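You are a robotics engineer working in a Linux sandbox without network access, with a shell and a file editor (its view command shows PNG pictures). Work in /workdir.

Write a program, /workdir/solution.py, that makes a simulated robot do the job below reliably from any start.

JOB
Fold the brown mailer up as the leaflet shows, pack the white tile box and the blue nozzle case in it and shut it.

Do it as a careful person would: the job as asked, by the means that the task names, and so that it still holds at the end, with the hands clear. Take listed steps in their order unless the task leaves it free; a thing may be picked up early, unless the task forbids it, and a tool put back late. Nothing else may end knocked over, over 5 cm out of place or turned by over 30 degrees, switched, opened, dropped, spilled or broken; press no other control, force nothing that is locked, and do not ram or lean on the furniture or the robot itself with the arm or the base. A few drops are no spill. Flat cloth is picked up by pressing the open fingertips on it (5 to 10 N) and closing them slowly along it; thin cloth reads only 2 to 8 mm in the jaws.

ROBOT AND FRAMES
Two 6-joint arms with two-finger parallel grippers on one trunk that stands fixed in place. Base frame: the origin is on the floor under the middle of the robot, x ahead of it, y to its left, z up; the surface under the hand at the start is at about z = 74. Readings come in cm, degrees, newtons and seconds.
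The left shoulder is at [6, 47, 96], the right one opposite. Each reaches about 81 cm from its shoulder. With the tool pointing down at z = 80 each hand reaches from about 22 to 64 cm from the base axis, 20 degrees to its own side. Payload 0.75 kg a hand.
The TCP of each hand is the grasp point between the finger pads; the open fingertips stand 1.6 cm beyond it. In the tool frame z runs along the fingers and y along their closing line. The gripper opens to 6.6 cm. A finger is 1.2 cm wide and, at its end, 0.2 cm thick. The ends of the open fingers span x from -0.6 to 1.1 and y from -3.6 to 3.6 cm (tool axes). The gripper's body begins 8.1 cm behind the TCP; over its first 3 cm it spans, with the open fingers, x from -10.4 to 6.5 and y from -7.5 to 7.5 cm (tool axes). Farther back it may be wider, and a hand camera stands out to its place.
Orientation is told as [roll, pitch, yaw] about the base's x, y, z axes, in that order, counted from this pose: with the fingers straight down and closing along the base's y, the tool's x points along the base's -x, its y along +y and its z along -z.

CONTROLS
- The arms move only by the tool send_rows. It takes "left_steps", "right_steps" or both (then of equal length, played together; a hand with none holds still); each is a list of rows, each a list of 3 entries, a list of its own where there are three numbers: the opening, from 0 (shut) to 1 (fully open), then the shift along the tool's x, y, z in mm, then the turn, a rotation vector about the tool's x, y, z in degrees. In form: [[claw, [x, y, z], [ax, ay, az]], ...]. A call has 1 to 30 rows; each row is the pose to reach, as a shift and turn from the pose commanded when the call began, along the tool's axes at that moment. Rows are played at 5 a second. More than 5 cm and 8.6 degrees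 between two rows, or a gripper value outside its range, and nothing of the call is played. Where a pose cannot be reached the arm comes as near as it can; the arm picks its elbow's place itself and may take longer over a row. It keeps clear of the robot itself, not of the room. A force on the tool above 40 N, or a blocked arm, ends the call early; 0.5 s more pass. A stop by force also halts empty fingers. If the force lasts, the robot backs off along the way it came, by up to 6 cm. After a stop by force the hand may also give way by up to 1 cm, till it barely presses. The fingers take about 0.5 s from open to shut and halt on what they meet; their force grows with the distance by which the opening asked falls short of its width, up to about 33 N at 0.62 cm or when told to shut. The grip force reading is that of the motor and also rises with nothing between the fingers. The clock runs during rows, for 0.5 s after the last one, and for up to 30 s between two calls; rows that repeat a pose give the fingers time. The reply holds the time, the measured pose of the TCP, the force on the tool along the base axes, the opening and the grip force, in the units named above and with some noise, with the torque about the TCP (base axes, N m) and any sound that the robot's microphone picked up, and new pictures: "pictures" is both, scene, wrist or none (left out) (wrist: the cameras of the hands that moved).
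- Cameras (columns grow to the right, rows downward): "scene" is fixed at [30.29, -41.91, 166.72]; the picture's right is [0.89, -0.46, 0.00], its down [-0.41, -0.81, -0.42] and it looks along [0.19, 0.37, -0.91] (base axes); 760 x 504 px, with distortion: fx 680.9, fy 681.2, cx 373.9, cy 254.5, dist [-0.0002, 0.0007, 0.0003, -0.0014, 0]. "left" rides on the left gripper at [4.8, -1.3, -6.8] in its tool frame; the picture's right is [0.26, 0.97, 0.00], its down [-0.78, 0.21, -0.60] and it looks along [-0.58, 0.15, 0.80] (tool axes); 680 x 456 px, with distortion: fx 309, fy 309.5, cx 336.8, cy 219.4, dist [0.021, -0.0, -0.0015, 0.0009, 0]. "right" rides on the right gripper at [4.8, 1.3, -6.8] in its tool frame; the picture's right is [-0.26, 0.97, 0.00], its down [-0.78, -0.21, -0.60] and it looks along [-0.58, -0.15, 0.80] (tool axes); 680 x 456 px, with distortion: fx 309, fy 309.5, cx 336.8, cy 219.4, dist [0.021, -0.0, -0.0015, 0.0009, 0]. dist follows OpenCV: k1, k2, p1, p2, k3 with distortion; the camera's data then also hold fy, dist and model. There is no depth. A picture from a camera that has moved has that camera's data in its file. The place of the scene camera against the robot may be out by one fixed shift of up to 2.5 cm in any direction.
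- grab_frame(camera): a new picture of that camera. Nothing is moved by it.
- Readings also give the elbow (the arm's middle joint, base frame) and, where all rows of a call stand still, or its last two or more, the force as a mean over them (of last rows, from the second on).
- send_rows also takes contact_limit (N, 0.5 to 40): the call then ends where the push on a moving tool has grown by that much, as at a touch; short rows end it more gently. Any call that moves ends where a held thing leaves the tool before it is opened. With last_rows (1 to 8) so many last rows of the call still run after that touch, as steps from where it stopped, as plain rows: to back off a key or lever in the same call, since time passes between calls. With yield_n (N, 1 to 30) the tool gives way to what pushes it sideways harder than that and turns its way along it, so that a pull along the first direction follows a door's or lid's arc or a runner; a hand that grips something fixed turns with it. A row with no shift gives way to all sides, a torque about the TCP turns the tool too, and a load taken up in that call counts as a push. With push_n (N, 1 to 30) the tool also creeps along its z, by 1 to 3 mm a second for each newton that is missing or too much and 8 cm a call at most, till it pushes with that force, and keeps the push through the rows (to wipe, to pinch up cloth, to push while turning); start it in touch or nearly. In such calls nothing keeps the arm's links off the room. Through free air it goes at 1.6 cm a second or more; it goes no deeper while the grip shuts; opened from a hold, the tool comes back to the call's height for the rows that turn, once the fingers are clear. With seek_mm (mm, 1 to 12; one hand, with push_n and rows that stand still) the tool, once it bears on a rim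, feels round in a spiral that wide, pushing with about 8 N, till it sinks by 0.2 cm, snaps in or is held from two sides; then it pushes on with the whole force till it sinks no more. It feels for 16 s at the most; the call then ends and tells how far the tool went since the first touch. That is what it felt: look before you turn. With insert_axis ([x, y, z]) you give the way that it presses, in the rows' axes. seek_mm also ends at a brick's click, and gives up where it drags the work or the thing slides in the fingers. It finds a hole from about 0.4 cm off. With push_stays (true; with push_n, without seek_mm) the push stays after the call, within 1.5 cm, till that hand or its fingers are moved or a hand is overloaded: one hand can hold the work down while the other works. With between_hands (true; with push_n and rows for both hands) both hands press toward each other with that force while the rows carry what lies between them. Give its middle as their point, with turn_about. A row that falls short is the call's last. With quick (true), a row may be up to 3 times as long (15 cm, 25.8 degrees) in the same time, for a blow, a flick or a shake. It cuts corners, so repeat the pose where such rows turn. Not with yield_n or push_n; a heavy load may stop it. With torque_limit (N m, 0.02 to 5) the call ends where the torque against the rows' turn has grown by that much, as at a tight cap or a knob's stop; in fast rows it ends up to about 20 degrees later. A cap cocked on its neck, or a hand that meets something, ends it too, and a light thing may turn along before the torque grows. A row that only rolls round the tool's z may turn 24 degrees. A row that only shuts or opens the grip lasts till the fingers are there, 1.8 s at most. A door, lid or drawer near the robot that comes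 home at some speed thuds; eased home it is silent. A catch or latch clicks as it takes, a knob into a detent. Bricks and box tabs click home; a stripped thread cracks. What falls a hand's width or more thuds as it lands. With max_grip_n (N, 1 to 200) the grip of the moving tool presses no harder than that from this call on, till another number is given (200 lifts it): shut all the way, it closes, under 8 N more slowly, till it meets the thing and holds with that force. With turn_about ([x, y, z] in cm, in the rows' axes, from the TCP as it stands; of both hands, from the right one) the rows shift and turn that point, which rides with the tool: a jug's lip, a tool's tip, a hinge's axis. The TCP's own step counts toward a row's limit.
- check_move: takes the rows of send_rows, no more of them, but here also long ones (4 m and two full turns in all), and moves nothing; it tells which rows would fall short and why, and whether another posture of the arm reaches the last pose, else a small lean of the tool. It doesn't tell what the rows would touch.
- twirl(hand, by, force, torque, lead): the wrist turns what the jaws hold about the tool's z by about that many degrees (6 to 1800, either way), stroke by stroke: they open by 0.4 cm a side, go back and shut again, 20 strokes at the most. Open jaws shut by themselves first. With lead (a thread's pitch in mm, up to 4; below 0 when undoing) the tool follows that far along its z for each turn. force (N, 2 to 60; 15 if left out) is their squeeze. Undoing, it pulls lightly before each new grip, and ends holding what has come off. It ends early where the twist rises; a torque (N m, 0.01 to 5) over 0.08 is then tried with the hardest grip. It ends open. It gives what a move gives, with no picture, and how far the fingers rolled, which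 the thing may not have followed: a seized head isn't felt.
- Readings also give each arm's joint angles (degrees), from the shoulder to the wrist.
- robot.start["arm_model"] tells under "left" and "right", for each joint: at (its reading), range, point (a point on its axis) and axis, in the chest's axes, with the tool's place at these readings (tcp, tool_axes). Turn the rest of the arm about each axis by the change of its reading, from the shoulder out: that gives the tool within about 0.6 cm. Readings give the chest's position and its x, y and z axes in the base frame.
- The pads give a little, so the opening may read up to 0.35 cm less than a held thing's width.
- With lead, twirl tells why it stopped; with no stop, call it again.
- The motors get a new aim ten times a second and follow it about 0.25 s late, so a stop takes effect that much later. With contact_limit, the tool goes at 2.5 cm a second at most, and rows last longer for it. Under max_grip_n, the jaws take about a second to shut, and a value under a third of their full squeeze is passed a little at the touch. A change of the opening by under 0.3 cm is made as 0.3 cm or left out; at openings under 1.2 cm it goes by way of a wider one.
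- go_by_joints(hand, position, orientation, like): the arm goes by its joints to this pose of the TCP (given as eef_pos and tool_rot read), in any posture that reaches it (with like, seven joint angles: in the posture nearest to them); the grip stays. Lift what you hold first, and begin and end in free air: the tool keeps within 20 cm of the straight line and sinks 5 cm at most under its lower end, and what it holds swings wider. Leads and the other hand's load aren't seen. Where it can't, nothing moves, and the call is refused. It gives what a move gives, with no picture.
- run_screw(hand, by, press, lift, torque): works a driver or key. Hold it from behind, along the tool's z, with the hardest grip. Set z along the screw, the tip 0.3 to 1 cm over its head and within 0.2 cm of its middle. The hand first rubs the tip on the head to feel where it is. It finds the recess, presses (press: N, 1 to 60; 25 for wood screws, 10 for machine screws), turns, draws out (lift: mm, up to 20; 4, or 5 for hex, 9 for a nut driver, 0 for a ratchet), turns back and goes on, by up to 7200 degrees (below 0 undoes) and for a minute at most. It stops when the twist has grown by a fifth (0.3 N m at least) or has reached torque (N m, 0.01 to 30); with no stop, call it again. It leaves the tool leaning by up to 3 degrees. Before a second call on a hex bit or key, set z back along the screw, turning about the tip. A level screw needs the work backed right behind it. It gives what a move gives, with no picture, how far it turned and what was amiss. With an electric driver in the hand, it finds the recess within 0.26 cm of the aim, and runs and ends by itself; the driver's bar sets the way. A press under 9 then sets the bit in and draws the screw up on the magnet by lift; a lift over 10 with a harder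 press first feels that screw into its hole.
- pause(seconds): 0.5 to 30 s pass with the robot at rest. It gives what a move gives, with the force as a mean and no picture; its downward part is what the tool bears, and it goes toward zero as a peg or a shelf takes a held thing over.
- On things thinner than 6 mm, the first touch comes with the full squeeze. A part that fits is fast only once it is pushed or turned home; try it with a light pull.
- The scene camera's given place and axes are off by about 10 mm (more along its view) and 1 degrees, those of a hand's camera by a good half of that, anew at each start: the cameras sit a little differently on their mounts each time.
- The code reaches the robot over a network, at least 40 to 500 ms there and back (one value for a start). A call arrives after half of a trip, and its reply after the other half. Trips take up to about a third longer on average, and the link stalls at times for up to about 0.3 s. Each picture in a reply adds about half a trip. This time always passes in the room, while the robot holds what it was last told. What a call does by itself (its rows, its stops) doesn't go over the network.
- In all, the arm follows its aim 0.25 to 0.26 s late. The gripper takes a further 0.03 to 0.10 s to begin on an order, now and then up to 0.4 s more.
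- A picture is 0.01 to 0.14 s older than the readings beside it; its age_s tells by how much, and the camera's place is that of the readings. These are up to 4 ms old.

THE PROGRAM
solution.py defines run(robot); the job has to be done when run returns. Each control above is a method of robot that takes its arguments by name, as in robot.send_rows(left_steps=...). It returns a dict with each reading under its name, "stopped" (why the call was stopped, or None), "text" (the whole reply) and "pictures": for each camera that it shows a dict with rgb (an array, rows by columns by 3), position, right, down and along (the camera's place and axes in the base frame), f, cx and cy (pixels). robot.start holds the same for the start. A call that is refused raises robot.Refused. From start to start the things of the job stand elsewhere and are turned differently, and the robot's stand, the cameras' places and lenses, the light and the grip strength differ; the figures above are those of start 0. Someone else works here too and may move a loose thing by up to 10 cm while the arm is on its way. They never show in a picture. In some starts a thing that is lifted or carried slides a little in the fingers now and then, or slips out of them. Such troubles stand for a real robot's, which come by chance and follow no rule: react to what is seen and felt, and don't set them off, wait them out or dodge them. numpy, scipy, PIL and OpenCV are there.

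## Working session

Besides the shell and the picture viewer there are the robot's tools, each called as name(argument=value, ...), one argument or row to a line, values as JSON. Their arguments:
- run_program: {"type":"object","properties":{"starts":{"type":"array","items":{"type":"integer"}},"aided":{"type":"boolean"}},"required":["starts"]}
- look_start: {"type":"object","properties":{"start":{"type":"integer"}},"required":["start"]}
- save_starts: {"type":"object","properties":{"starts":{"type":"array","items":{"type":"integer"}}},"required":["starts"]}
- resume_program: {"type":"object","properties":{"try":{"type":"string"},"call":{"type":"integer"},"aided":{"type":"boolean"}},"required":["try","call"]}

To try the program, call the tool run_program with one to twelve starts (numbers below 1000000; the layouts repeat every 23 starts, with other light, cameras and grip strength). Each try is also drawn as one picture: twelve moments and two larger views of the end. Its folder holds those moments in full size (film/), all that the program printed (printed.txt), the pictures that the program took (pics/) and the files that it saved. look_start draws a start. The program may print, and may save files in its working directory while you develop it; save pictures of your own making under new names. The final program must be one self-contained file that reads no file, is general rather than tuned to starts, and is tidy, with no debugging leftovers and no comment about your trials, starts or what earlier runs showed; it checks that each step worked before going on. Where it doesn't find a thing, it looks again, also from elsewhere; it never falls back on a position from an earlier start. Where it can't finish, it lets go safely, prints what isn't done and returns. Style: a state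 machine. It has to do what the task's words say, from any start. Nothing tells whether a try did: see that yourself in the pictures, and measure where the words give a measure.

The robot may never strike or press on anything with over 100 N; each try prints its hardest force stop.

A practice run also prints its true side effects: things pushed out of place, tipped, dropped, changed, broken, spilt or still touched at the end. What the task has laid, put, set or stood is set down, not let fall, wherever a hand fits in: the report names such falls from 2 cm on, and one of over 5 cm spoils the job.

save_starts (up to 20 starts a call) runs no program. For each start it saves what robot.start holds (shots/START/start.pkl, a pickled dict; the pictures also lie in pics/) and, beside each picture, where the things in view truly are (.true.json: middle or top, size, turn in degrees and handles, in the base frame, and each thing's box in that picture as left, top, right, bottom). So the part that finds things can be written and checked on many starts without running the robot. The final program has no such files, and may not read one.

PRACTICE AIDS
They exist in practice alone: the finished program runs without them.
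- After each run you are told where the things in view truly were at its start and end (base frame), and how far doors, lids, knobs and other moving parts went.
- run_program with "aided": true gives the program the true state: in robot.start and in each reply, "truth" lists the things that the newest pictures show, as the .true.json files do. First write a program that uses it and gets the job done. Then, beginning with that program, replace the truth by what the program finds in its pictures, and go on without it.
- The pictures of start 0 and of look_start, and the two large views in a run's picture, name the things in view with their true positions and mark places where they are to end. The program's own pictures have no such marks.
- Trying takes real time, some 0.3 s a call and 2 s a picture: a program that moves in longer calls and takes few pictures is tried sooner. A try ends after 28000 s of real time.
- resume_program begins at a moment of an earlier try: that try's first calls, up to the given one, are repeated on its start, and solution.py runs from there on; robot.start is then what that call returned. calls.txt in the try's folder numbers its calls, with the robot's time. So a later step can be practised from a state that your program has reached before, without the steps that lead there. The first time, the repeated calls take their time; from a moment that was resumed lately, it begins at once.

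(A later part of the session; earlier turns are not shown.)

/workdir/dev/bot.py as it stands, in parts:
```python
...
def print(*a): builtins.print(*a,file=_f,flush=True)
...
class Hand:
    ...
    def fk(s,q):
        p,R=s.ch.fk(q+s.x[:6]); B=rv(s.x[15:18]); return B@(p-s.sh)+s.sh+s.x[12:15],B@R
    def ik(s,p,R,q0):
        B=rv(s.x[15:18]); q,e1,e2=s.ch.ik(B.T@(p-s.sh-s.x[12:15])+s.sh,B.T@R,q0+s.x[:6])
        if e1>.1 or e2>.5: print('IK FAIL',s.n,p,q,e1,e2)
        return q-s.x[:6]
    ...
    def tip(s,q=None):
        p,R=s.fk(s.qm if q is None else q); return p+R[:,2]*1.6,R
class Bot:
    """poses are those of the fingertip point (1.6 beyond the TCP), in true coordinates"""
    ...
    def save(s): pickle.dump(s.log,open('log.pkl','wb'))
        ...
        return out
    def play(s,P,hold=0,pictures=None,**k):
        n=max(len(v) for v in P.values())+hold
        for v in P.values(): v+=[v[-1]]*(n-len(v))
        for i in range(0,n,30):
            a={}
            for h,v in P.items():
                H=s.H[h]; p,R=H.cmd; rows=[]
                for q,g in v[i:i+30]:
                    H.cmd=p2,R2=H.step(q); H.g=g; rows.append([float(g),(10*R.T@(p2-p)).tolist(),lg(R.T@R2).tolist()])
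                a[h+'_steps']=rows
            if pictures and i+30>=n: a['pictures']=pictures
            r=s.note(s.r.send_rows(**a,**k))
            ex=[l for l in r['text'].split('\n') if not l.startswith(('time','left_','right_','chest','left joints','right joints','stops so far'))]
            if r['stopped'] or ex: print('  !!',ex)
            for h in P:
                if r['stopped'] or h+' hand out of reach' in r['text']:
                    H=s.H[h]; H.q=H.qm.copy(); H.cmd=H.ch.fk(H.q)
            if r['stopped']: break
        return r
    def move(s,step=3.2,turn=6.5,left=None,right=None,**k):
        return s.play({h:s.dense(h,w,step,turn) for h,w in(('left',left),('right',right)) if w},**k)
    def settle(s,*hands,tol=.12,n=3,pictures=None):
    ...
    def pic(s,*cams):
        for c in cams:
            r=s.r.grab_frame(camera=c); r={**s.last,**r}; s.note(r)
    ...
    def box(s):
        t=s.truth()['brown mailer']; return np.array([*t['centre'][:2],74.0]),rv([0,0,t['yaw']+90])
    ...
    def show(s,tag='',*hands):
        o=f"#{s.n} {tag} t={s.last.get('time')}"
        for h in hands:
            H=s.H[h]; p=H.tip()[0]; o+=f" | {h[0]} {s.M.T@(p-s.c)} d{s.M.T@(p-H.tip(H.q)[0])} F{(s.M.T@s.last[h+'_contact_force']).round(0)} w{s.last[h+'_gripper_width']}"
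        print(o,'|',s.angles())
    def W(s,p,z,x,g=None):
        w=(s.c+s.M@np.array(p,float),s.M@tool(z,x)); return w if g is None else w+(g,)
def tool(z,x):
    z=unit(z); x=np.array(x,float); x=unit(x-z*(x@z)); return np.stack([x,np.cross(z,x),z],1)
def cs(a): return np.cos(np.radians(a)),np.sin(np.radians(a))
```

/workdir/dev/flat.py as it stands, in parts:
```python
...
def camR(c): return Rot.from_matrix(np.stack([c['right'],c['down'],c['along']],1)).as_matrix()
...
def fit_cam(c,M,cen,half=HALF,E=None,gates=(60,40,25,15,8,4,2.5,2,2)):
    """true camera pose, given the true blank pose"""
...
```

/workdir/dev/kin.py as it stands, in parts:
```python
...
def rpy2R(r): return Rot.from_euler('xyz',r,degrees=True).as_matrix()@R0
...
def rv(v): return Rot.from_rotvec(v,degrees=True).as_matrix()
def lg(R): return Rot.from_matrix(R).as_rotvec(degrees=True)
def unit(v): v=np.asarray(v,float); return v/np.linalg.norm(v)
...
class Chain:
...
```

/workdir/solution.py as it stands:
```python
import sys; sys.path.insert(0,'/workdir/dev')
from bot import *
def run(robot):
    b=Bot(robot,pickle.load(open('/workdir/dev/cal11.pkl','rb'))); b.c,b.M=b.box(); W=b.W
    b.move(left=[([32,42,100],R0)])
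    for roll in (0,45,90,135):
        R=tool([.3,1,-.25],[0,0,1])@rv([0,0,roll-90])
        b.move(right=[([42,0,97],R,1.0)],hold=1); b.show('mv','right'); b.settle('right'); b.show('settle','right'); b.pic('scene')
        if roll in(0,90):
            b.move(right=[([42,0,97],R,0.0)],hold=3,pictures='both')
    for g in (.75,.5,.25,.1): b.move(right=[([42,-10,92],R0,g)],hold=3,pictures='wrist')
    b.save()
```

View /tmp/a.png

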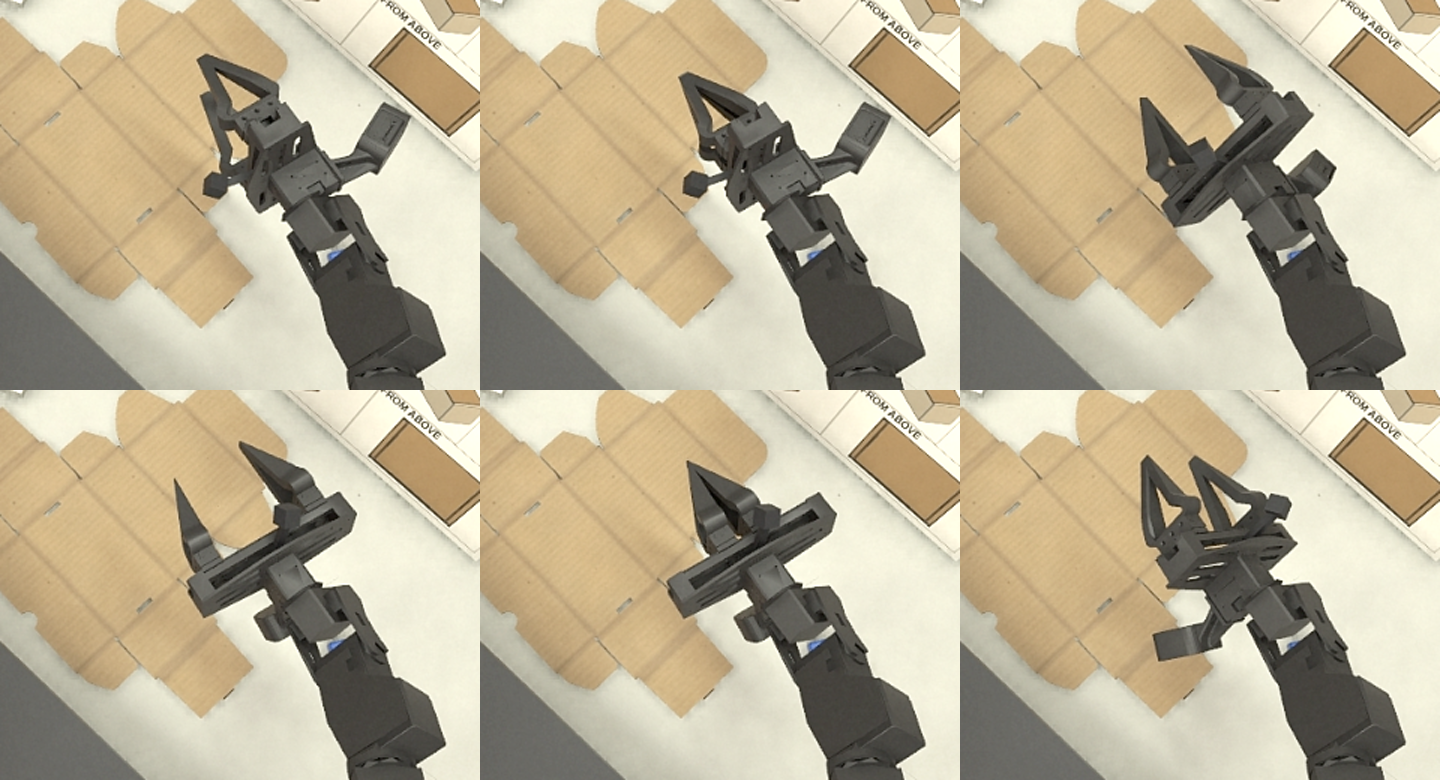

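```bash
cd /workdir; cat > dev/hull.py <<'EOF'
import sys,pickle,os; sys.path.insert(0,'/workdir/dev'); os.chdir('/tmp')
from bot import *; from flat import *
log=pickle.load(open('/workdir/runs/005_start11/log.pkl','rb')); C=pickle.load(open('/workdir/dev/cal11.pkl','rb'))
V=[(l['r']['pictures']['scene'],pickle.loads(l['H'])['right']) for l in log[1:] if 'scene' in l['r'].get('pictures',{})]
cp,cR=C['scene']; S=24; ims=[]
for k,ax in((1,0),(3,1),(4,1)):
    c,H=V[k]; p,R=H.tip()
    Z,U=np.meshgrid(np.arange(-28,2,1/S),np.arange(-13,9,1/S),indexing='ij')
    P=p+Z[...,None]*R[:,2]+U[...,None]*R[:,ax]; uv=pix(c,(P-cp)@cR).astype(np.float32)
    builtins.print('view dir in tool',R.T@unit(p-cp))
    im=cv2.remap(np.clip(c['rgb'][...,::-1].astype(float)**.7*6,0,255).astype('uint8'),uv[...,0],uv[...,1],cv2.INTER_CUBIC)
    for z in range(-28,2,2):
        cv2.putText(im,str(z),(2,(z+28)*S+4),0,.4,(0,0,255))
        for u in range(-12,9,2): cv2.circle(im,((u+13)*S,(z+28)*S),1,(0,0,255),-1); cv2.putText(im,str(u),((u+13)*S-6,715),0,.4,(0,0,255))
    ims.append(im)
cv2.imwrite('/tmp/a.png',np.hstack(ims))
EOF
python3 dev/hull.py
```

```text
view dir in tool [-0.23 -0.87  0.43]
view dir in tool [-0.87  0.24  0.44]
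view dir in tool [-0.87  0.24  0.44]
```

View /tmp/a.png

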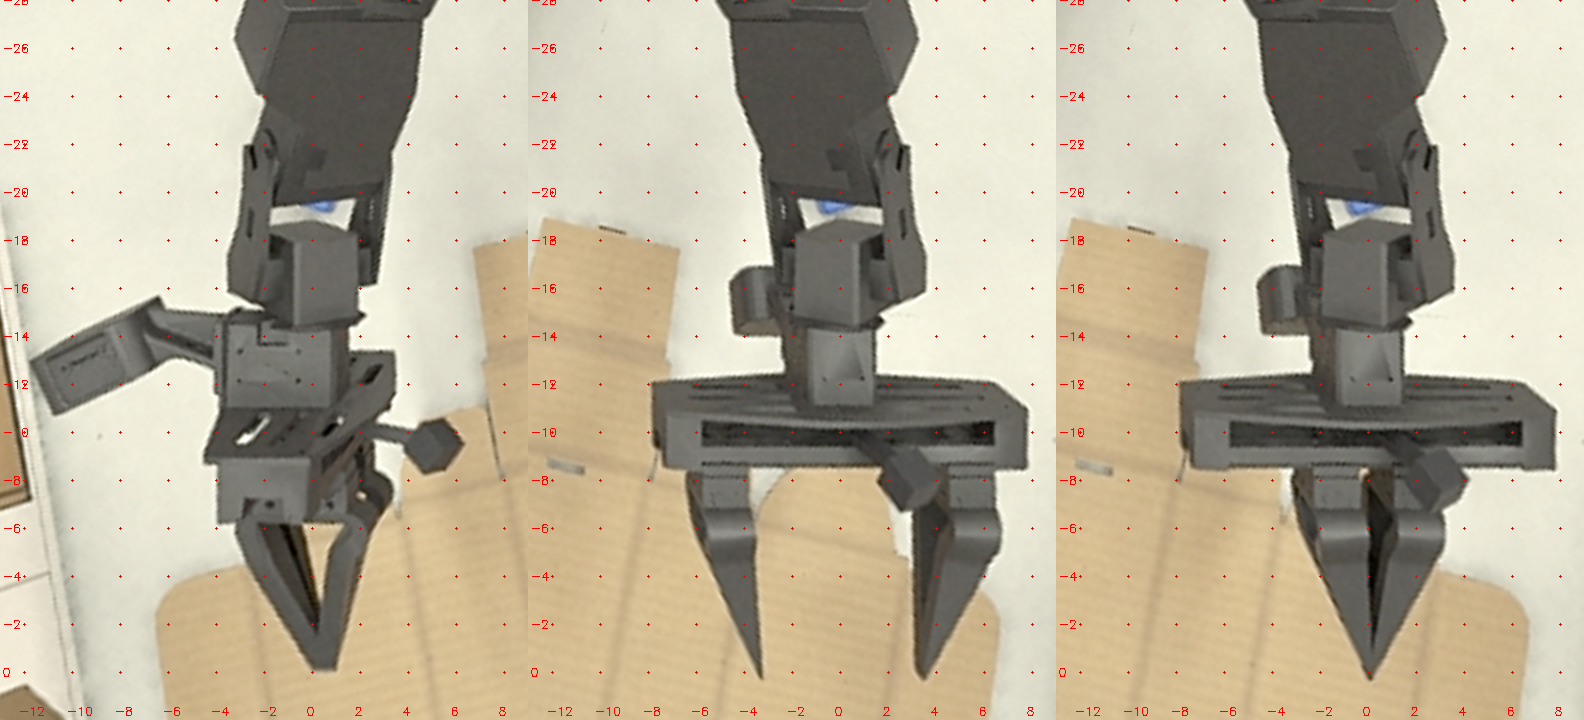

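```bash
cd /workdir; cat > solution.py <<'EOF'
import sys; sys.path.insert(0,'/workdir/dev')
from bot import *
def run(robot):
    b=Bot(robot,pickle.load(open('/workdir/dev/cal11.pkl','rb'))); b.c,b.M=b.box(); W=b.W
    zl=[0,-.3,-1]; c,s=cs(33); zr=[0,c,-s]; X=[-1,0,0]
    Rr=tool(zr,X); off=Rr[:,1]*3.3*np.sign(Rr[2,1])
    def low(p,g=1.0): return W(np.array(p)+off,zr,X,g)
    b.move(left=[W([0,3,8],zl,X,0)],right=[low([2.2,-23.5,6])]); b.show('pre','left','right')
    b.move(left=[W([0,3,1],zl,X,0)],right=[low([2.2,-22.5,1])],step=1.5); b.settle('left','right'); b.show('near','left','right')
    b.move(left=[W([0,3,-.5],zl,X,0)],right=[low([2.2,-22.5,-.3])],step=.4,pictures='both'); b.show('down','left','right')
    for y in (-21.5,-21,-20.5,-20,-19.5,-19):
        b.move(right=[low([2.2,y,-.3])],step=.25); b.show('slide','left','right')
    b.pic('right','scene')
    for z in (.3,1,2,3):
        b.move(right=[low([2.2,-18.5,z])],step=.35); b.show('lift','left','right')
    b.pic('right','scene')
    b.move(right=[low([2.2,-24,3])],step=1,hold=3); b.show('away','left','right')
    b.save()
EOF
```

```text
(no output)
```

run_program(
  starts=[11],
  aided=true,
)

```text
start 11: the program ran to its end; ended at 38 s after 21 calls; force stops 9, the hardest at 48 N; side effects: lab mailer is still touched; picture: runs/006_start11/film.png
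truly, at the start (base frame, cm): brown mailer middle [32.0, 5.1, 74.1], turned -94.0 degrees; white tile box middle [40.5, 28.8, 74.8], turned -66.0 degrees; brown mailer inside top [32.4, 5.1, 74.3], turned -94.0 degrees; blue nozzle case middle [42.2, -24.0, 74.9], turned -121.0 degrees; brown mailer right inner wall middle [30.8, -13.0, 74.1], turned to -0.0 degrees (shut 90.0, open 0.0); brown mailer right wall top middle [31.0, -9.7, 74.1], turned to -0.0 degrees (shut 90.0, open 0.0); brown mailer left inner wall middle [33.2, 23.1, 74.1], turned to -0.0 degrees (shut 90.0, open 0.0); brown mailer right outer wall middle [31.2, -6.3, 74.1], turned to -0.0 degrees (shut 90.0, open 0.0); brown mailer right back ear middle [38.9, -5.4, 74.1], turned to 0.0 degrees (shut 90.0, open 0.0); brown mailer left wall top middle [33.0, 19.8, 74.1], turned to -0.0 degrees (shut 90.0, open 0.0); brown mailer left back ear middle [40.2, 14.6, 74.1], turned to 0.0 degrees (shut 90.0, open 0.0); brown mailer left outer wall middle [32.8, 16.5, 74.1], turned to -0.0 degrees (shut 90.0, open 0.0); brown mailer right front ear middle [23.8, -4.4, 74.1], turned to -0.0 degrees (shut 90.0, open 0.0); brown mailer left lid wing middle [47.8, 13.5, 74.1], turned to 0.0 degrees (shut 90.0, open 0.0); brown mailer right lid wing middle [46.5, -5.3, 74.1], turned to 0.0 degrees (shut 90.0, open 0.0); brown mailer back wall middle [39.7, 4.6, 74.1], turned to -0.0 degrees (shut 90.0, open 0.0)
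truly, at the end (base frame, cm): brown mailer middle [32.2, 5.3, 74.2], turned -93.0 degrees; white tile box middle [40.5, 28.8, 74.8], turned -66.0 degrees; brown mailer inside top [32.6, 5.2, 74.3], turned -93.0 degrees; blue nozzle case middle [42.2, -24.0, 74.9], turned -121.0 degrees; brown mailer left outer wall middle [32.8, 16.6, 74.2], turned to 0.0 degrees (shut 90.0, open 0.0); brown mailer front wall middle [24.6, 5.6, 74.2], turned to 0.0 degrees (shut 90.0, open 0.0); brown mailer back wall middle [39.9, 4.9, 74.2], turned to -0.0 degrees (shut 90.0, open 0.0); brown mailer right inner wall middle [31.3, -12.8, 74.2], turned to 0.0 degrees (shut 90.0, open 0.0); brown mailer left front ear middle [25.2, 15.6, 74.2], turned to 0.0 degrees (shut 90.0, open 0.0); brown mailer left back ear middle [40.3, 14.9, 74.2], turned to 0.0 degrees (shut 90.0, open 0.0); brown mailer right wall top middle [31.5, -9.5, 74.2], turned to -0.0 degrees (shut 90.0, open 0.0); brown mailer left wall top middle [33.0, 20.0, 74.2], turned to 0.0 degrees (shut 90.0, open 0.0); brown mailer right outer wall middle [31.7, -6.1, 74.2], turned to 0.0 degrees (shut 90.0, open 0.0); brown mailer left inner wall middle [33.2, 23.3, 74.2], turned to 0.0 degrees (shut 90.0, open 0.0); brown mailer right front ear middle [24.2, -4.4, 74.2], turned to 0.0 degrees (shut 90.0, open 0.0); brown mailer right back ear middle [39.3, -5.1, 74.2], turned to 0.0 degrees (shut 90.0, open 0.0)
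truly, parts that move: brown mailer right inner wall turns from 90 (shut) to 0 (open) degrees: -0 at the start, -0 to -0 on the way, 0 at the end; brown mailer right wall top turns from 90 (shut) to 0 (open) degrees: -0 at the start, -0 to -0 on the way, -0 at the end; brown mailer left inner wall turns from 90 (shut) to 0 (open) degrees: -0 at the start, -0 to -0 on the way, 0 at the end; brown mailer right outer wall turns from 90 (shut) to 0 (open) degrees: -0 at the start, -0 to -0 on the way, 0 at the end; brown mailer right back ear turns from 90 (shut) to 0 (open) degrees: 0 at the start, 0 to 0 on the way, 0 at the end; brown mailer left wall top turns from 90 (shut) to 0 (open) degrees: -0 at the start, -0 to -0 on the way, 0 at the end; brown mailer left back ear turns from 90 (shut) to 0 (open) degrees: 0 at the start, 0 to 0 on the way, 0 at the end; brown mailer left outer wall turns from 90 (shut) to 0 (open) degrees: -0 at the start, -0 to -0 on the way, 0 at the end
```

```bash
cd /workdir; cat > dev/last.sh <<'EOF'
#!/bin/bash
d=$(ls -d /workdir/runs/*/ | tail -1); echo $d; cut -c1-${1:-260} $d/out.txt; grep -A12 Traceback $d/printed.txt
EOF
chmod +x dev/last.sh; cat > dev/mont.py <<'EOF'
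import sys,glob,cv2,numpy as np,os
a=sys.argv[1:]; d=sorted(glob.glob('/workdir/runs/*/'))[-1]
if a and os.path.isdir('/workdir/runs/'+a[0]): d='/workdir/runs/'+a.pop(0)+'/'
pat=a[0] if a else '*'; lo=int(a[1]) if len(a)>1 else 1; hi=int(a[2]) if len(a)>2 else 9999; W=int(a[3]) if len(a)>3 else 3
f=[x for x in sorted(glob.glob(d+f'pics/*{pat}.png')) if lo<=int(os.path.basename(x)[:3])<=hi]; w=1500//W; h=w*2//3; ims=[]
for x in f:
    im=cv2.imread(x)
    if 'scene' not in x: im=cv2.rotate(im,cv2.ROTATE_180)
    elif os.environ.get('CROP'): x0,y0,cw=map(int,os.environ['CROP'].split(',')); im=im[y0:y0+cw*2//3,x0:x0+cw]
    im=cv2.resize(im,(w,h),interpolation=cv2.INTER_AREA if im.shape[1]>w else cv2.INTER_CUBIC); cv2.putText(im,os.path.basename(x)[:-4],(4,16),0,.5,(0,0,255),1); ims.append(im)
while len(ims)%W: ims.append(ims[0]*0)
cv2.imwrite('/tmp/a.png',np.vstack([np.hstack(ims[i:i+W]) for i in range(0,len(ims),W)]))
EOF
dev/last.sh; python3 dev/mont.py
```

```text
/workdir/runs/006_start11/
#1 pre t=2.8 | l [0.14 3.26 8.13] d[0.14 0.26 0.13] F[ 1. -1.  4.] w0.0 | r [  1.95 -21.88   8.94] d[-0.25 -0.18  0.17] F[1. 2. 4.] w6.59 | box[32.0, 5.1, 74.1] -94.0 t0 
#5 near t=8.7 | l [0.05 3.09 0.78] d[ 0.05  0.09 -0.22] F[ 6. -6. -7.] w0.0 | r [  2.01 -20.75   3.85] d[-0.19 -0.05  0.08] F[  5.   4. -10.] w6.59 | box[32.0, 5.1, 74.1] -94.0 t0 
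  !! ['stopped in row 4 (right hand): the force on the tool passed its limit at 40 N (the readings are from after the stop); the commanded pose is now the measured one']
#6 down t=10.8 | l [0.07 2.93 0.27] d[0. 0. 0.] F[-2.  1.  2.] w0.0 | r [  2.07 -20.92   3.36] d[0. 0. 0.] F[-0. -2.  5.] w6.51 | box[32.1, 4.9, 74.1] -94.0 t0 
  !! ['stopped in row 6 (right hand): the force on the tool passed its limit at 42 N (the readings are from after the stop); the commanded pose is now the measured one']
#7 slide t=13.3 | l [0.07 2.92 0.29] d[-0.01 -0.01  0.02] F[-1.  1. -0.] w0.0 | r [  2.09 -20.92   3.36] d[0. 0. 0.] F[-0. -1.  5.] w6.55 | box[32.1, 4.9, 74.1] -94.0 t0 
  !! ['stopped in row 5 (right hand): the force on the tool passed its limit at 44 N (the readings are from after the stop); the commanded pose is now the measured one']
#8 slide t=15.2 | l [0.06 2.92 0.29] d[-0.02 -0.01  0.02] F[ 0.  0. -0.] w0.0 | r [  2.12 -20.91   3.37] d[0. 0. 0.] F[ 1. -0.  4.] w6.55 | box[32.1, 4.9, 74.2] -94.0 t0 
  !! ['stopped in row 6 (right hand): the force on the tool passed its limit at 48 N (the readings are from after the stop); the commanded pose is now the measured one']
#9 slide t=17.2 | l [0.06 2.93 0.3 ] d[-0.02  0.    0.03] F[-1.  1. -0.] w0.0 | r [  2.16 -20.86   3.37] d[0. 0. 0.] F[ 0. -1.  4.] w6.55 | box[32.1, 4.9, 74.2] -94.0 t0 
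  !! ['stopped in row 6 (right hand): the force on the tool passed its limit at 42 N (the readings are from after the stop); the commanded pose is now the measured one']
#10 slide t=19.2 | l [0.05 2.93 0.3 ] d[-0.03  0.    0.03] F[-1. -1. -0.] w0.0 | r [  2.2  -20.86   3.38] d[0. 0. 0.] F[-0. -1.  5.] w6.55 | box[32.1, 4.9, 74.2] -94.0 t0 
  !! ['stopped in row 6 (right hand): the force on the tool passed its limit at 44 N (the readings are from after the stop); the commanded pose is now the measured one']
#11 slide t=21.2 | l [0.05 2.93 0.3 ] d[-0.03  0.    0.03] F[ 0.  0. -1.] w0.0 | r [  2.23 -20.85   3.39] d[0. 0. 0.] F[-1. -1.  4.] w6.55 | box[32.1, 4.9, 74.2] -94.0 t0 
  !! ['stopped in row 6 (right hand): the force on the tool passed its limit at 43 N (the readings are from after the stop); the commanded pose is now the measured one']
#12 slide t=23.3 | l [0.05 2.93 0.3 ] d[-0.03  0.    0.03] F[-0. -1. -1.] w0.0 | r [  2.25 -20.86   3.39] d[0. 0. 0.] F[ 0. -2.  4.] w6.55 | box[32.1, 4.9, 74.2] -94.0 t0 
  !! ['stopped in row 5 (right hand): the force on the tool passed its limit at 42 N (the readings are from after the stop); the commanded pose is now the measured one']
#15 lift t=26.5 | l [0.05 2.93 0.3 ] d[-0.03  0.    0.03] F[-1.  0.  0.] w0.0 | r [  2.27 -20.84   3.36] d[0. 0. 0.] F[-1. -1.  4.] w6.55 | box[32.1, 4.9, 74.2] -94.0 t0 
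  !! ['stopped in row 9 (right hand): the force on the tool passed its limit at 40 N (the readings are from after the stop); the commanded pose is now the measured one']
#16 lift t=29.2 | l [0.09 2.98 0.31] d[0.02 0.06 0.04] F[ 0.  0. -1.] w0.0 | r [  2.99 -19.53   3.34] d[0. 0. 0.] F[ 2.  3. -2.] w6.59 | box[32.2, 5.2, 74.2] -93.0 t0 
#17 lift t=32.1 | l [0.09 2.97 0.31] d[0.02 0.05 0.04] F[-0. -0. -1.] w0.0 | r [  2.56 -17.45   4.52] d[ 0.36 -0.74 -0.25] F[ 0. -2. -8.] w6.59 | box[32.2, 5.3, 74.2] -93.0 t0 
#18 lift t=33.6 | l [0.09 2.97 0.31] d[0.02 0.05 0.04] F[0. 0. 0.] w0.0 | r [  2.3  -17.35   5.54] d[ 0.1  -0.64 -0.22] F[  6.   4. -10.] w6.59 | box[32.2, 5.3, 74.2] -93.0 t0 
#21 away t=37.5 | l [0.08 2.97 0.31] d[0.01 0.05 0.04] F[ 0. -1.  0.] w0.0 | r [  2.14 -22.97   5.71] d[-0.06 -0.76 -0.06] F[  4.   3. -11.] w6.59 | box[32.2, 5.3, 74.2] -93.0 t0 
```

View /tmp/a.png

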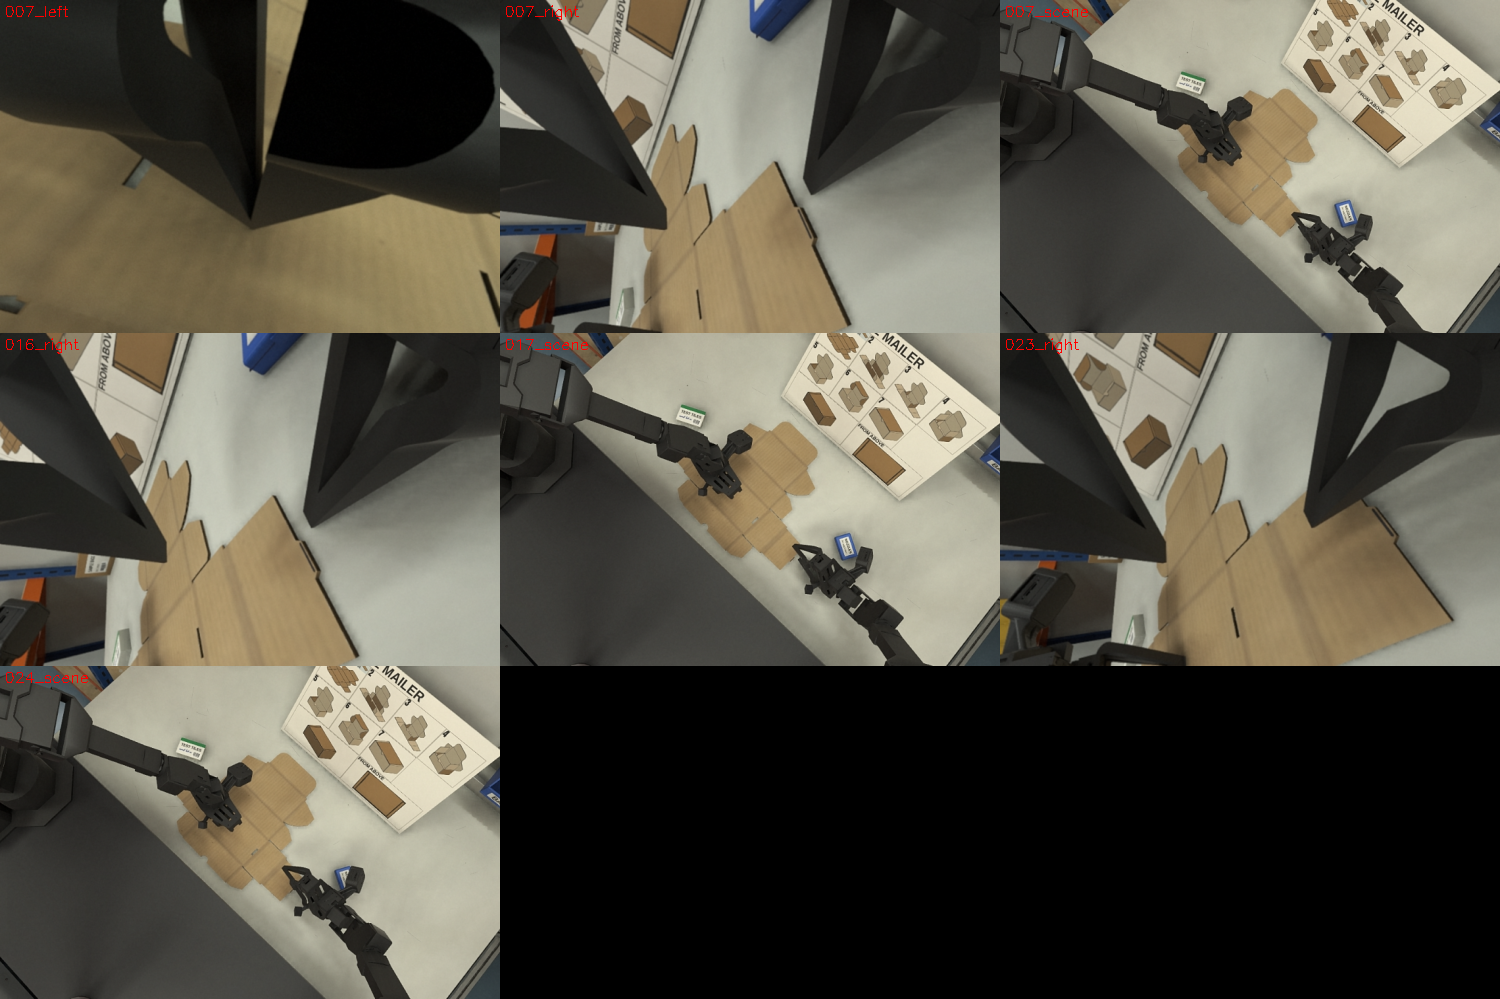

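```bash
cd /workdir; cat > dev/chk.py <<'EOF'
import sys,pickle,os,glob; sys.path.insert(0,'/workdir/dev'); os.chdir('/tmp')
from bot import *; from flat import *
d=sorted(glob.glob('/workdir/runs/*/'))[-1]
log=pickle.load(open(d+'log.pkl','rb'))
for i,l in enumerate(log[1:]):
    r=l['r']; Hs=pickle.loads(l['H']); th={t['name']:t for t in r['truth']}
    for h,c in r.get('pictures',{}).items():
        if h=='scene' or 'brown mailer' not in th: continue
        H=Hs[h]; cen=np.array([*th['brown mailer']['centre'][:2],74.]); M=rv([0,0,th['brown mailer']['yaw']+90.2])
        Rt=rpy2R(r[h+'_tool_rot']); pt=np.array(r[h+'_eef_pos']); mp=Rt.T@(c['position']-pt)+H.x[6:9]; mR=rv(H.x[9:12])@Rt.T@camR(c)
        p,R=H.fk(H.qm); c2=dict(c); c2['position']=p+R@mp; c2['right'],c2['down'],c2['along']=(R@mR).T
        try: cp,cR,inf=fit_cam(c2,M,cen,gates=(20,10,5,3,2))
        except Exception as e: continue
        R2=cR@mR.T; p2=cp-R2@mp
        builtins.print(i+1,h,inf['n'],round(inf['med'],2),'tip err',M.T@(p2+1.6*R2[:,2]-p-1.6*R[:,2]),'rot',M.T@lg(R2@R.T),inf['sd'][:3],H.qm)
EOF
python3 dev/chk.py
```

```text
6 right 526 0.28 tip err [-0.01  0.36 -0.21] rot [ 0.35 -0.84 -0.42] [0.02 0.07 0.03] [ 27.54  33.93 133.85 113.78  50.99 -77.94]
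6 left 27 0.15 tip err [ 0.02 -0.02  0.01] rot [-0.2  -0.12  0.12] [1842.43 1956.67 1049.27] [ 49.66  34.19 103.81  25.94  31.1   26.47]
13 right 533 0.25 tip err [-0.01  0.33 -0.21] rot [ 0.36 -0.87 -0.4 ] [0.02 0.06 0.03] [ 27.57  33.71 133.43 113.14  50.36 -74.1 ]
19 right 710 0.23 tip err [ 0.02  0.21 -0.19] rot [ 0.43 -0.69  0.04] [0.02 0.04 0.04] [ 34.    29.4  130.42 114.33  44.04 -70.46]
```

```bash
cd /workdir; cat > solution.py <<'EOF'
import sys; sys.path.insert(0,'/workdir/dev')
from bot import *
def run(robot):
    b=Bot(robot,pickle.load(open('/workdir/dev/cal11.pkl','rb'))); b.c,b.M=b.box(); W=b.W
    zl=[0,-.3,-1]; c,s=cs(33); zr=[0,c,-s]; X=[-1,0,0]
    Rr=tool(zr,X); off=Rr[:,1]*3.3*np.sign(Rr[2,1])
    def low(p,g=1.0): return W(np.array(p)+off,zr,X,g)
    b.move(left=[W([0,3,8],zl,X,0)],right=[low([2.2,-23.5,6])]); b.show('pre','left','right')
    b.move(left=[W([0,3,1],zl,X,0)],right=[low([2.2,-22.5,1.3])],step=1.5); b.show('near','left','right')
    for z in (.6,.4,.2,0,-.2,-.4):
        b.move(left=[W([0,3,z],zl,X,0)],hold=1); b.show('l down','left')
        if b.last['left_contact_force'][2]>15: break
    for z in (.9,.7,.5,.3,.1):
        b.move(right=[low([2.2,-22.5,z])],hold=1); b.show('r down','right')
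        if b.last['right_contact_force'][2]>12: break
    for y in (-22,-21.6,-21.3,-21,-20.7,-20.4,-20):
        b.move(right=[low([2.2,y,z])],step=.15); b.show('slide','left','right')
    b.pic('right')
    for z in (.6,1,1.5,2,3):
        b.move(right=[low([2.2,-20+z*.3,z])],step=.2); b.show('lift','left','right')
    b.pic('right')
    b.move(right=[low([2.2,-24,3])],step=1,hold=3); b.show('away','left','right')
    b.save()
EOF
```

```text
(no output)
```

run_program(
  starts=[11],
  aided=true,
)

```text
start 11: the program ran to its end; ended at 49 s after 28 calls; force stops 5, the hardest at 45 N; side effects: lab mailer is still touched; picture: runs/007_start11/film.png
truly, at the start (base frame, cm): brown mailer middle [32.0, 5.1, 74.1], turned -94.0 degrees; white tile box middle [40.5, 28.8, 74.8], turned -66.0 degrees; brown mailer inside top [32.4, 5.1, 74.3], turned -94.0 degrees; blue nozzle case middle [42.2, -24.0, 74.9], turned -121.0 degrees; brown mailer right inner wall middle [30.8, -13.0, 74.1], turned to -0.0 degrees (shut 90.0, open 0.0); brown mailer right wall top middle [31.0, -9.7, 74.1], turned to -0.0 degrees (shut 90.0, open 0.0); brown mailer left inner wall middle [33.2, 23.1, 74.1], turned to -0.0 degrees (shut 90.0, open 0.0); brown mailer right outer wall middle [31.2, -6.3, 74.1], turned to -0.0 degrees (shut 90.0, open 0.0); brown mailer right back ear middle [38.9, -5.4, 74.1], turned to 0.0 degrees (shut 90.0, open 0.0); brown mailer left wall top middle [33.0, 19.8, 74.1], turned to -0.0 degrees (shut 90.0, open 0.0); brown mailer left back ear middle [40.2, 14.6, 74.1], turned to 0.0 degrees (shut 90.0, open 0.0); brown mailer left outer wall middle [32.8, 16.5, 74.1], turned to -0.0 degrees (shut 90.0, open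 0.0); brown mailer right front ear middle [23.8, -4.4, 74.1], turned to -0.0 degrees (shut 90.0, open 0.0); brown mailer left lid wing middle [47.8, 13.5, 74.1], turned to 0.0 degrees (shut 90.0, open 0.0); brown mailer right lid wing middle [46.5, -5.3, 74.1], turned to 0.0 degrees (shut 90.0, open 0.0); brown mailer back wall middle [39.7, 4.6, 74.1], turned to -0.0 degrees (shut 90.0, open 0.0)
truly, at the end (base frame, cm): brown mailer middle [32.4, 6.6, 74.2], turned -95.0 degrees; white tile box middle [40.5, 28.8, 74.8], turned -66.0 degrees; brown mailer inside top [32.8, 6.5, 74.3], turned -95.0 degrees; blue nozzle case middle [42.2, -24.0, 74.9], turned -121.0 degrees; brown mailer front wall middle [24.8, 7.2, 74.2], turned to 0.0 degrees (shut 90.0, open 0.0); brown mailer back wall middle [40.1, 5.9, 74.2], turned to -0.0 degrees (shut 90.0, open 0.0); brown mailer right inner wall middle [30.9, -11.4, 74.2], turned to 0.0 degrees (shut 90.0, open 0.0); brown mailer left outer wall middle [33.4, 17.9, 74.2], turned to -0.0 degrees (shut 90.0, open 0.0); brown mailer left front ear middle [25.7, 17.2, 74.2], turned to 0.0 degrees (shut 90.0, open 0.0); brown mailer left back ear middle [40.8, 15.9, 74.2], turned to 0.0 degrees (shut 90.0, open 0.0); brown mailer right wall top middle [31.2, -8.2, 74.2], turned to 0.0 degrees (shut 90.0, open 0.0); brown mailer left wall top middle [33.6, 21.3, 74.2], turned to 0.0 degrees (shut 90.0, open 0.0); brown mailer right outer wall middle [31.5, -4.8, 74.2], turned to -0.0 degrees (shut 90.0, open 0.0); brown mailer right front ear middle [24.1, -2.8, 74.2], turned to 0.0 degrees (shut 90.0, open 0.0); brown mailer right back ear middle [39.1, -4.0, 74.2], turned to 0.0 degrees (shut 90.0, open 0.0); brown mailer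 lid middle [47.6, 5.3, 74.1], turned to 0.0 degrees (shut 90.0, open 0.0)
truly, parts that move: brown mailer right inner wall turns from 90 (shut) to 0 (open) degrees: -0 at the start, -0 to -0 on the way, 0 at the end; brown mailer right wall top turns from 90 (shut) to 0 (open) degrees: -0 at the start, -0 to -0 on the way, 0 at the end; brown mailer left inner wall turns from 90 (shut) to 0 (open) degrees: -0 at the start, -0 to -0 on the way, -0 at the end; brown mailer right outer wall turns from 90 (shut) to 0 (open) degrees: -0 at the start, -0 to -0 on the way, -0 at the end; brown mailer right back ear turns from 90 (shut) to 0 (open) degrees: 0 at the start, 0 to 0 on the way, 0 at the end; brown mailer left wall top turns from 90 (shut) to 0 (open) degrees: -0 at the start, -0 to -0 on the way, 0 at the end; brown mailer left back ear turns from 90 (shut) to 0 (open) degrees: 0 at the start, 0 to 0 on the way, 0 at the end; brown mailer left outer wall turns from 90 (shut) to 0 (open) degrees: -0 at the start, -0 to -0 on the way, -0 at the end
```

```bash
cd /workdir; dev/last.sh; python3 dev/mont.py
```

```text
/workdir/runs/007_start11/
#1 pre t=2.8 | l [0.1  3.31 8.04] d[0.1  0.31 0.04] F[-1.  1.  3.] w0.0 | r [  1.95 -21.89   8.96] d[-0.25 -0.19  0.19] F[2. 2. 4.] w6.59 | box[32.0, 5.1, 74.1] -94.0 t0 
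#2 near t=4.8 | l [0.25 3.12 1.16] d[0.25 0.12 0.16] F[ 2. -0.  4.] w0.0 | r [  2.16 -20.34   4.45] d[-0.04  0.36  0.38] F[-3. -3.  7.] w6.59 | box[32.0, 5.1, 74.1] -94.0 t0 
#3 l down t=6.1 | l [0.21 3.18 0.69] d[0.21 0.18 0.09] F[ 2. -2.  4.] w0.0 | box[32.0, 5.1, 74.1] -94.0 t0 
#4 l down t=7.4 | l [0.13 3.26 0.29] d[ 0.13  0.26 -0.11] F[-1.  2.  6.] w0.0 | box[32.0, 5.1, 74.1] -94.0 t0 
#5 l down t=8.7 | l [0.14 3.22 0.27] d[0.14 0.22 0.07] F[-3.  3.  8.] w0.0 | box[32.0, 5.1, 74.1] -94.0 t0 
#6 l down t=10.1 | l [0.17 3.15 0.27] d[0.17 0.15 0.27] F[-2.  3. 11.] w0.0 | box[32.0, 5.0, 74.1] -94.0 t0 
#7 l down t=11.4 | l [0.18 3.15 0.26] d[0.18 0.14 0.46] F[-6.  7. 14.] w0.0 | box[32.0, 5.0, 74.1] -94.0 t0 
#8 l down t=12.8 | l [0.21 3.09 0.28] d[0.21 0.09 0.68] F[-6. 10. 17.] w0.0 | box[32.1, 4.9, 74.1] -94.0 t0 
#9 r down t=14.1 | r [  2.23 -20.27   4.12] d[0.03 0.44 0.45] F[-5. -2.  7.] w6.59 | box[32.1, 4.9, 74.1] -94.0 t0 
#10 r down t=15.4 | r [  2.2  -20.25   3.91] d[-0.    0.45  0.44] F[-4. -2.  6.] w6.59 | box[32.1, 4.9, 74.1] -94.0 t0 
#11 r down t=16.7 | r [  2.21 -20.25   3.73] d[0.01 0.45 0.46] F[-3. -3.  7.] w6.59 | box[32.1, 4.9, 74.1] -94.0 t0 
#12 r down t=18.0 | r [  2.26 -20.25   3.39] d[0.07 0.46 0.32] F[-3. -3.  7.] w6.59 | box[32.1, 4.8, 74.1] -94.0 t0 
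#13 r down t=19.3 | r [  2.29 -20.24   3.38] d[0.09 0.46 0.52] F[-3. -4.  8.] w6.59 | box[32.1, 4.8, 74.1] -94.0 t0 
#14 slide t=21.1 | l [0.29 2.98 0.25] d[ 0.29 -0.02  0.65] F[-5.  6. 15.] w0.0 | r [  2.38 -20.25   3.34] d[ 0.18 -0.04  0.47] F[-12. -14.  18.] w6.51 | box[32.1, 4.8, 74.1] -94.0 t0 
#15 slide t=22.6 | l [0.31 2.99 0.26] d[ 0.31 -0.01  0.66] F[-5.  7. 16.] w0.0 | r [  2.43 -20.24   3.31] d[ 0.23 -0.44  0.44] F[-12. -20.  22.] w6.47 | box[32.1, 4.8, 74.1] -94.0 t0 
  !! ['stopped in row 2 (right hand): the force on the tool passed its limit at 40 N (the readings are from after the stop); the commanded pose is now the measured one']
#16 slide t=24.3 | l [0.36 2.84 0.27] d[ 0.36 -0.16  0.67] F[-1.  2.  1.] w0.0 | r [  2.47 -20.22   3.37] d[0. 0. 0.] F[-0. -1.  3.] w6.55 | box[32.2, 4.7, 74.1] -94.0 t0 
  !! ['stopped in row 8 (right hand): the force on the tool passed its limit at 45 N (the readings are from after the stop); the commanded pose is now the measured one']
#17 slide t=26.8 | l [0.35 2.83 0.29] d[ 0.35 -0.17  0.69] F[-2.  1.  1.] w0.0 | r [  2.48 -20.21   3.36] d[0. 0. 0.] F[-1. -1.  5.] w6.55 | box[32.2, 4.7, 74.1] -94.0 t0 
  !! ['stopped in row 9 (right hand): the force on the tool passed its limit at 42 N (the readings are from after the stop); the commanded pose is now the measured one']
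#18 slide t=29.5 | l [0.35 2.83 0.3 ] d[ 0.35 -0.17  0.7 ] F[-1.  1. -0.] w0.0 | r [  2.51 -20.15   3.35] d[0. 0. 0.] F[ 0. -0.  2.] w6.55 | box[32.2, 4.7, 74.2] -94.0 t0 
  !! ['stopped in row 9 (right hand): the force on the tool passed its limit at 41 N (the readings are from after the stop); the commanded pose is now the measured one']
#19 slide t=32.2 | l [0.35 2.83 0.3 ] d[ 0.35 -0.17  0.7 ] F[-0.  1. -0.] w0.0 | r [  2.54 -20.13   3.35] d[0. 0. 0.] F[ 0. -1.  4.] w6.55 | box[32.2, 4.7, 74.2] -94.0 t0 
  !! ['stopped in row 10 (right hand): the force on the tool passed its limit at 44 N (the readings are from after the stop); the commanded pose is now the measured one']
#20 slide t=34.9 | l [0.35 2.84 0.3 ] d[ 0.35 -0.16  0.7 ] F[-0.  0.  1.] w0.0 | r [  2.59 -20.1    3.36] d[0. 0. 0.] F[-1. -2.  4.] w6.55 | box[32.2, 4.7, 74.1] -94.0 t0 
#22 lift t=38.7 | l [0.42 2.91 0.3 ] d[ 0.42 -0.09  0.7 ] F[-1.  1. -1.] w0.0 | r [  2.33 -18.04   3.33] d[ 0.13 -0.01 -0.04] F[-4. -4.  7.] w6.59 | box[32.4, 6.5, 74.2] -95.0 t0 
#23 lift t=40.2 | l [0.42 2.91 0.3 ] d[ 0.42 -0.09  0.7 ] F[-0.  1.  0.] w0.0 | r [  2.56 -17.74   4.09] d[0.36 0.16 0.32] F[  4.   3. -10.] w6.59 | box[32.4, 6.6, 74.2] -95.0 t0 
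#24 lift t=41.7 | l [0.41 2.91 0.3 ] d[ 0.41 -0.09  0.7 ] F[-0.  0. -0.] w0.0 | r [  2.54 -17.62   4.44] d[0.34 0.13 0.18] F[  4.   2. -10.] w6.59 | box[32.4, 6.6, 74.2] -95.0 t0 
#25 lift t=43.2 | l [0.41 2.9  0.3 ] d[ 0.41 -0.1   0.7 ] F[1. 2. 0.] w0.0 | r [  2.47 -17.49   5.  ] d[0.27 0.11 0.23] F[  5.   3. -12.] w6.59 | box[32.4, 6.6, 74.2] -95.0 t0 
#26 lift t=45.4 | l [0.4 2.9 0.3] d[ 0.4 -0.1  0.7] F[0. 1. 0.] w0.0 | r [  2.4 -17.3   5.8] d[0.2  0.   0.03] F[  3.   3. -10.] w6.59 | box[32.4, 6.6, 74.2] -95.0 t0 
#28 away t=48.5 | l [0.4 2.9 0.3] d[ 0.4 -0.1  0.7] F[-1.  0. -0.] w0.0 | r [  2.   -22.24   5.92] d[-0.2  -0.04  0.15] F[  5.   4. -10.] w6.59 | box[32.4, 6.6, 74.2] -95.0 t0 
```

```bash
cd /workdir; cat > dev/fr2.py <<'EOF'
import sys,pickle,os; sys.path.insert(0,'/workdir/dev'); os.chdir('/tmp')
from bot import *; print=builtins.print
D={'free':[],'contact':[]}
log=pickle.load(open('/workdir/runs/004_start11/log.pkl','rb'))
for h in('left','right'):
    ch=Chain(log[0]['r']['arm_model'][h])
    for l in log[1:]:
        r=l['r']
        if h not in r.get('pictures',{}): continue
        q=np.array(r[h+'_joint angles'])[J]; qm=ch.ik(np.array(r[h+'_eef_pos']),rpy2R(r[h+'_tool_rot']),q)[0]; qc=ch.ik(l['cmd'][h][0],l['cmd'][h][1],q)[0]
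        D['free'].append((ch,qm,qc,np.array(r[h+'_contact_force']),np.array(r[h+'_ft_torque']),h))
for ref,name in((0,'tcp'),(10,'mid'),(20,'wrist')):
  for h in('left','right'):
    A=[];T=[]
    for ch,qm,qc,F,Mq,hh in D['free']:
        if hh!=h: continue
        p,R,pts,axs=ch.fk(qm,True); T.append(np.cross(axs,p-ref*R[:,2]-pts)@F/100+axs@Mq); A.append(qm-qc)
    A,T=np.array(A),np.array(T); o=''
    for j in range(6):
        X=np.c_[A[:,j],np.ones(len(A))]; k=np.linalg.lstsq(X,T[:,j],rcond=None)[0]; o+=f' {k} {np.std(X@k-T[:,j]):.2f}/{T[:,j].std():.2f}'
    print(name,h[0],o)
log=pickle.load(open('/workdir/runs/007_start11/log.pkl','rb'))
for i in range(1,16):
    r=log[i]['r']; Hs=pickle.loads(log[i]['H']); h='left' if i<9 else 'right'; H=Hs[h]
    p,R,pts,axs=H.ch.fk(H.qm,True); F=np.array(r[h+'_contact_force']);Mq=np.array(r[h+'_ft_torque'])
    print(i,h[0],'dq',H.qm-H.qc,'tau_tcp',np.cross(axs,p-pts)@F/100+axs@Mq,'tau_w',(np.cross(axs,p-20*R[:,2]-pts)@F/100+axs@Mq)[:3],Mq)
EOF
python3 dev/fr2.py
```

```text
tcp l  [0.07 0.1 ] 0.63/0.63 [0.27 0.62] 0.92/0.94 [4.21 0.84] 2.27/3.04 [ 0.02 -0.04] 0.32/0.32 [-2.73  0.44] 1.60/1.86 [ 0.02 -0.02] 0.06/0.06
tcp r  [ 1.98 -0.04] 0.88/0.92 [0.33 0.01] 1.32/1.35 [4.29 0.79] 1.99/3.22 [0.09 0.04] 0.20/0.20 [-4.33  1.04] 1.82/2.43 [ 0.06 -0.01] 0.05/0.05
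mid l  [0.41 0.05] 0.32/0.33 [1.79 0.06] 0.67/1.29 [2.98 0.62] 1.48/2.05 [ 0.07 -0.  ] 0.18/0.18 [-1.06  0.19] 0.72/0.81 [ 0.02 -0.02] 0.06/0.06
mid r  [ 1.12 -0.04] 0.52/0.54 [ 1.52 -0.22] 0.78/1.55 [2.62 0.42] 1.24/1.98 [0.15 0.03] 0.13/0.13 [-1.84  0.49] 0.88/1.12 [ 0.06 -0.01] 0.05/0.05
wrist l  [ 0.76 -0.  ] 0.22/0.29 [ 3.31 -0.51] 0.59/2.11 [1.74 0.39] 0.71/1.10 [0.11 0.04] 0.10/0.10 [ 0.62 -0.06] 0.21/0.30 [ 0.02 -0.02] 0.06/0.06
wrist r  [ 0.26 -0.04] 0.24/0.24 [ 2.71 -0.45] 0.68/2.48 [0.95 0.05] 0.60/0.82 [0.2  0.01] 0.11/0.11 [ 0.65 -0.07] 0.19/0.31 [ 0.06 -0.01] 0.05/0.05
1 l dq [-0.25 -0.52 -0.45 -1.1   0.6   0.77] tau_tcp [ 0.22 -1.09 -0.24 -0.03  0.43 -0.1 ] tau_w [ 0.18 -1.14 -0.3 ] [ 0.25  0.18 -0.17]
2 l dq [-0.22 -0.46 -0.87 -1.52  0.71  1.33] tau_tcp [-0.56 -1.85 -1.44  0.08 -0.24  0.01] tau_w [-0.43 -1.34 -0.93] [ 0.11  0.26 -0.08]
3 l dq [-0.25 -0.45 -0.66 -1.37  0.51  1.2 ] tau_tcp [-0.17 -2.22 -1.84  0.07 -0.3  -0.06] tau_w [-0.04 -1.53 -1.15] [ 0.24  0.21 -0.14]
4 l dq [-0.25 -0.21 -0.62 -1.36  0.54  1.2 ] tau_tcp [-0.04 -2.05 -0.44 -0.02  0.45 -0.07] tau_w [-0.08 -2.1  -0.5 ] [ 0.2   0.25 -0.16]
5 l dq [-0.2  -0.45 -0.61 -1.6   0.68  1.48] tau_tcp [ 0.47 -2.26  0.33  0.03  1.   -0.05] tau_w [ 0.26 -2.78 -0.19] [ 0.22  0.25 -0.14]
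6 l dq [-0.23 -0.73 -0.48 -1.28  0.63  1.17] tau_tcp [ 0.03 -4.3  -1.14  0.1   0.63 -0.07] tau_w [-0.08 -4.39 -1.23] [ 0.22  0.29 -0.17]
7 l dq [-0.23 -0.98 -0.47 -1.45  0.88  1.37] tau_tcp [ 0.37 -4.66  0.42  0.    1.55 -0.09] tau_w [-0.   -5.72 -0.64] [ 0.18  0.22 -0.17]
8 l dq [-0.25 -1.23 -0.5  -1.49  1.14  1.45] tau_tcp [-0.7  -5.45  0.77 -0.17  1.84 -0.04] tau_w [-1.06 -6.81 -0.59] [ 0.22  0.35 -0.16]
9 r dq [ 0.36 -0.85  0.08 -0.11 -0.22  0.9 ] tau_tcp [ 0.97 -1.47  1.06 -0.61  0.73 -0.08] tau_w [ 0.22 -1.41  1.11] [-0.36 -0.03  0.05]
10 r dq [ 0.36 -0.81  0.03 -0.32 -0.19  0.94] tau_tcp [ 0.64 -1.52  0.78 -0.44  0.65 -0.04] tau_w [ 0.05 -1.38  0.91] [-0.36  0.    0.02]
11 r dq [ 0.35 -0.86  0.03 -0.35 -0.21  0.98] tau_tcp [ 0.34 -1.64  0.81 -0.44  0.57 -0.09] tau_w [-0.2  -1.5   0.95] [-0.38 -0.05  0.04]
12 r dq [ 0.37 -0.56 -0.03  0.08 -0.16  0.66] tau_tcp [ 0.27 -1.65  0.74 -0.39  0.58 -0.05] tau_w [-0.22 -1.47  0.92] [-0.36  0.    0.04]
13 r dq [ 0.29 -0.85  0.05 -0.11 -0.03  0.88] tau_tcp [-0.19 -2.1   0.69 -0.31  0.58 -0.01] tau_w [-0.6  -1.81  0.99] [-0.47  0.05  0.04]
14 r dq [-0.66 -0.81  0.51 -0.57  0.82  1.17] tau_tcp [ 0.23 -3.15  4.47 -1.4   1.78  0.24] tau_w [-1.65 -3.42  4.19] [-0.11  0.29 -0.01]
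15 r dq [-1.32 -0.92  0.89 -1.02  1.14  1.46] tau_tcp [-1.13 -3.82  5.3  -1.52  1.57  0.2 ] tau_w [-2.99 -4.12  5.  ] [-0.29  0.33  0.1 ]
```

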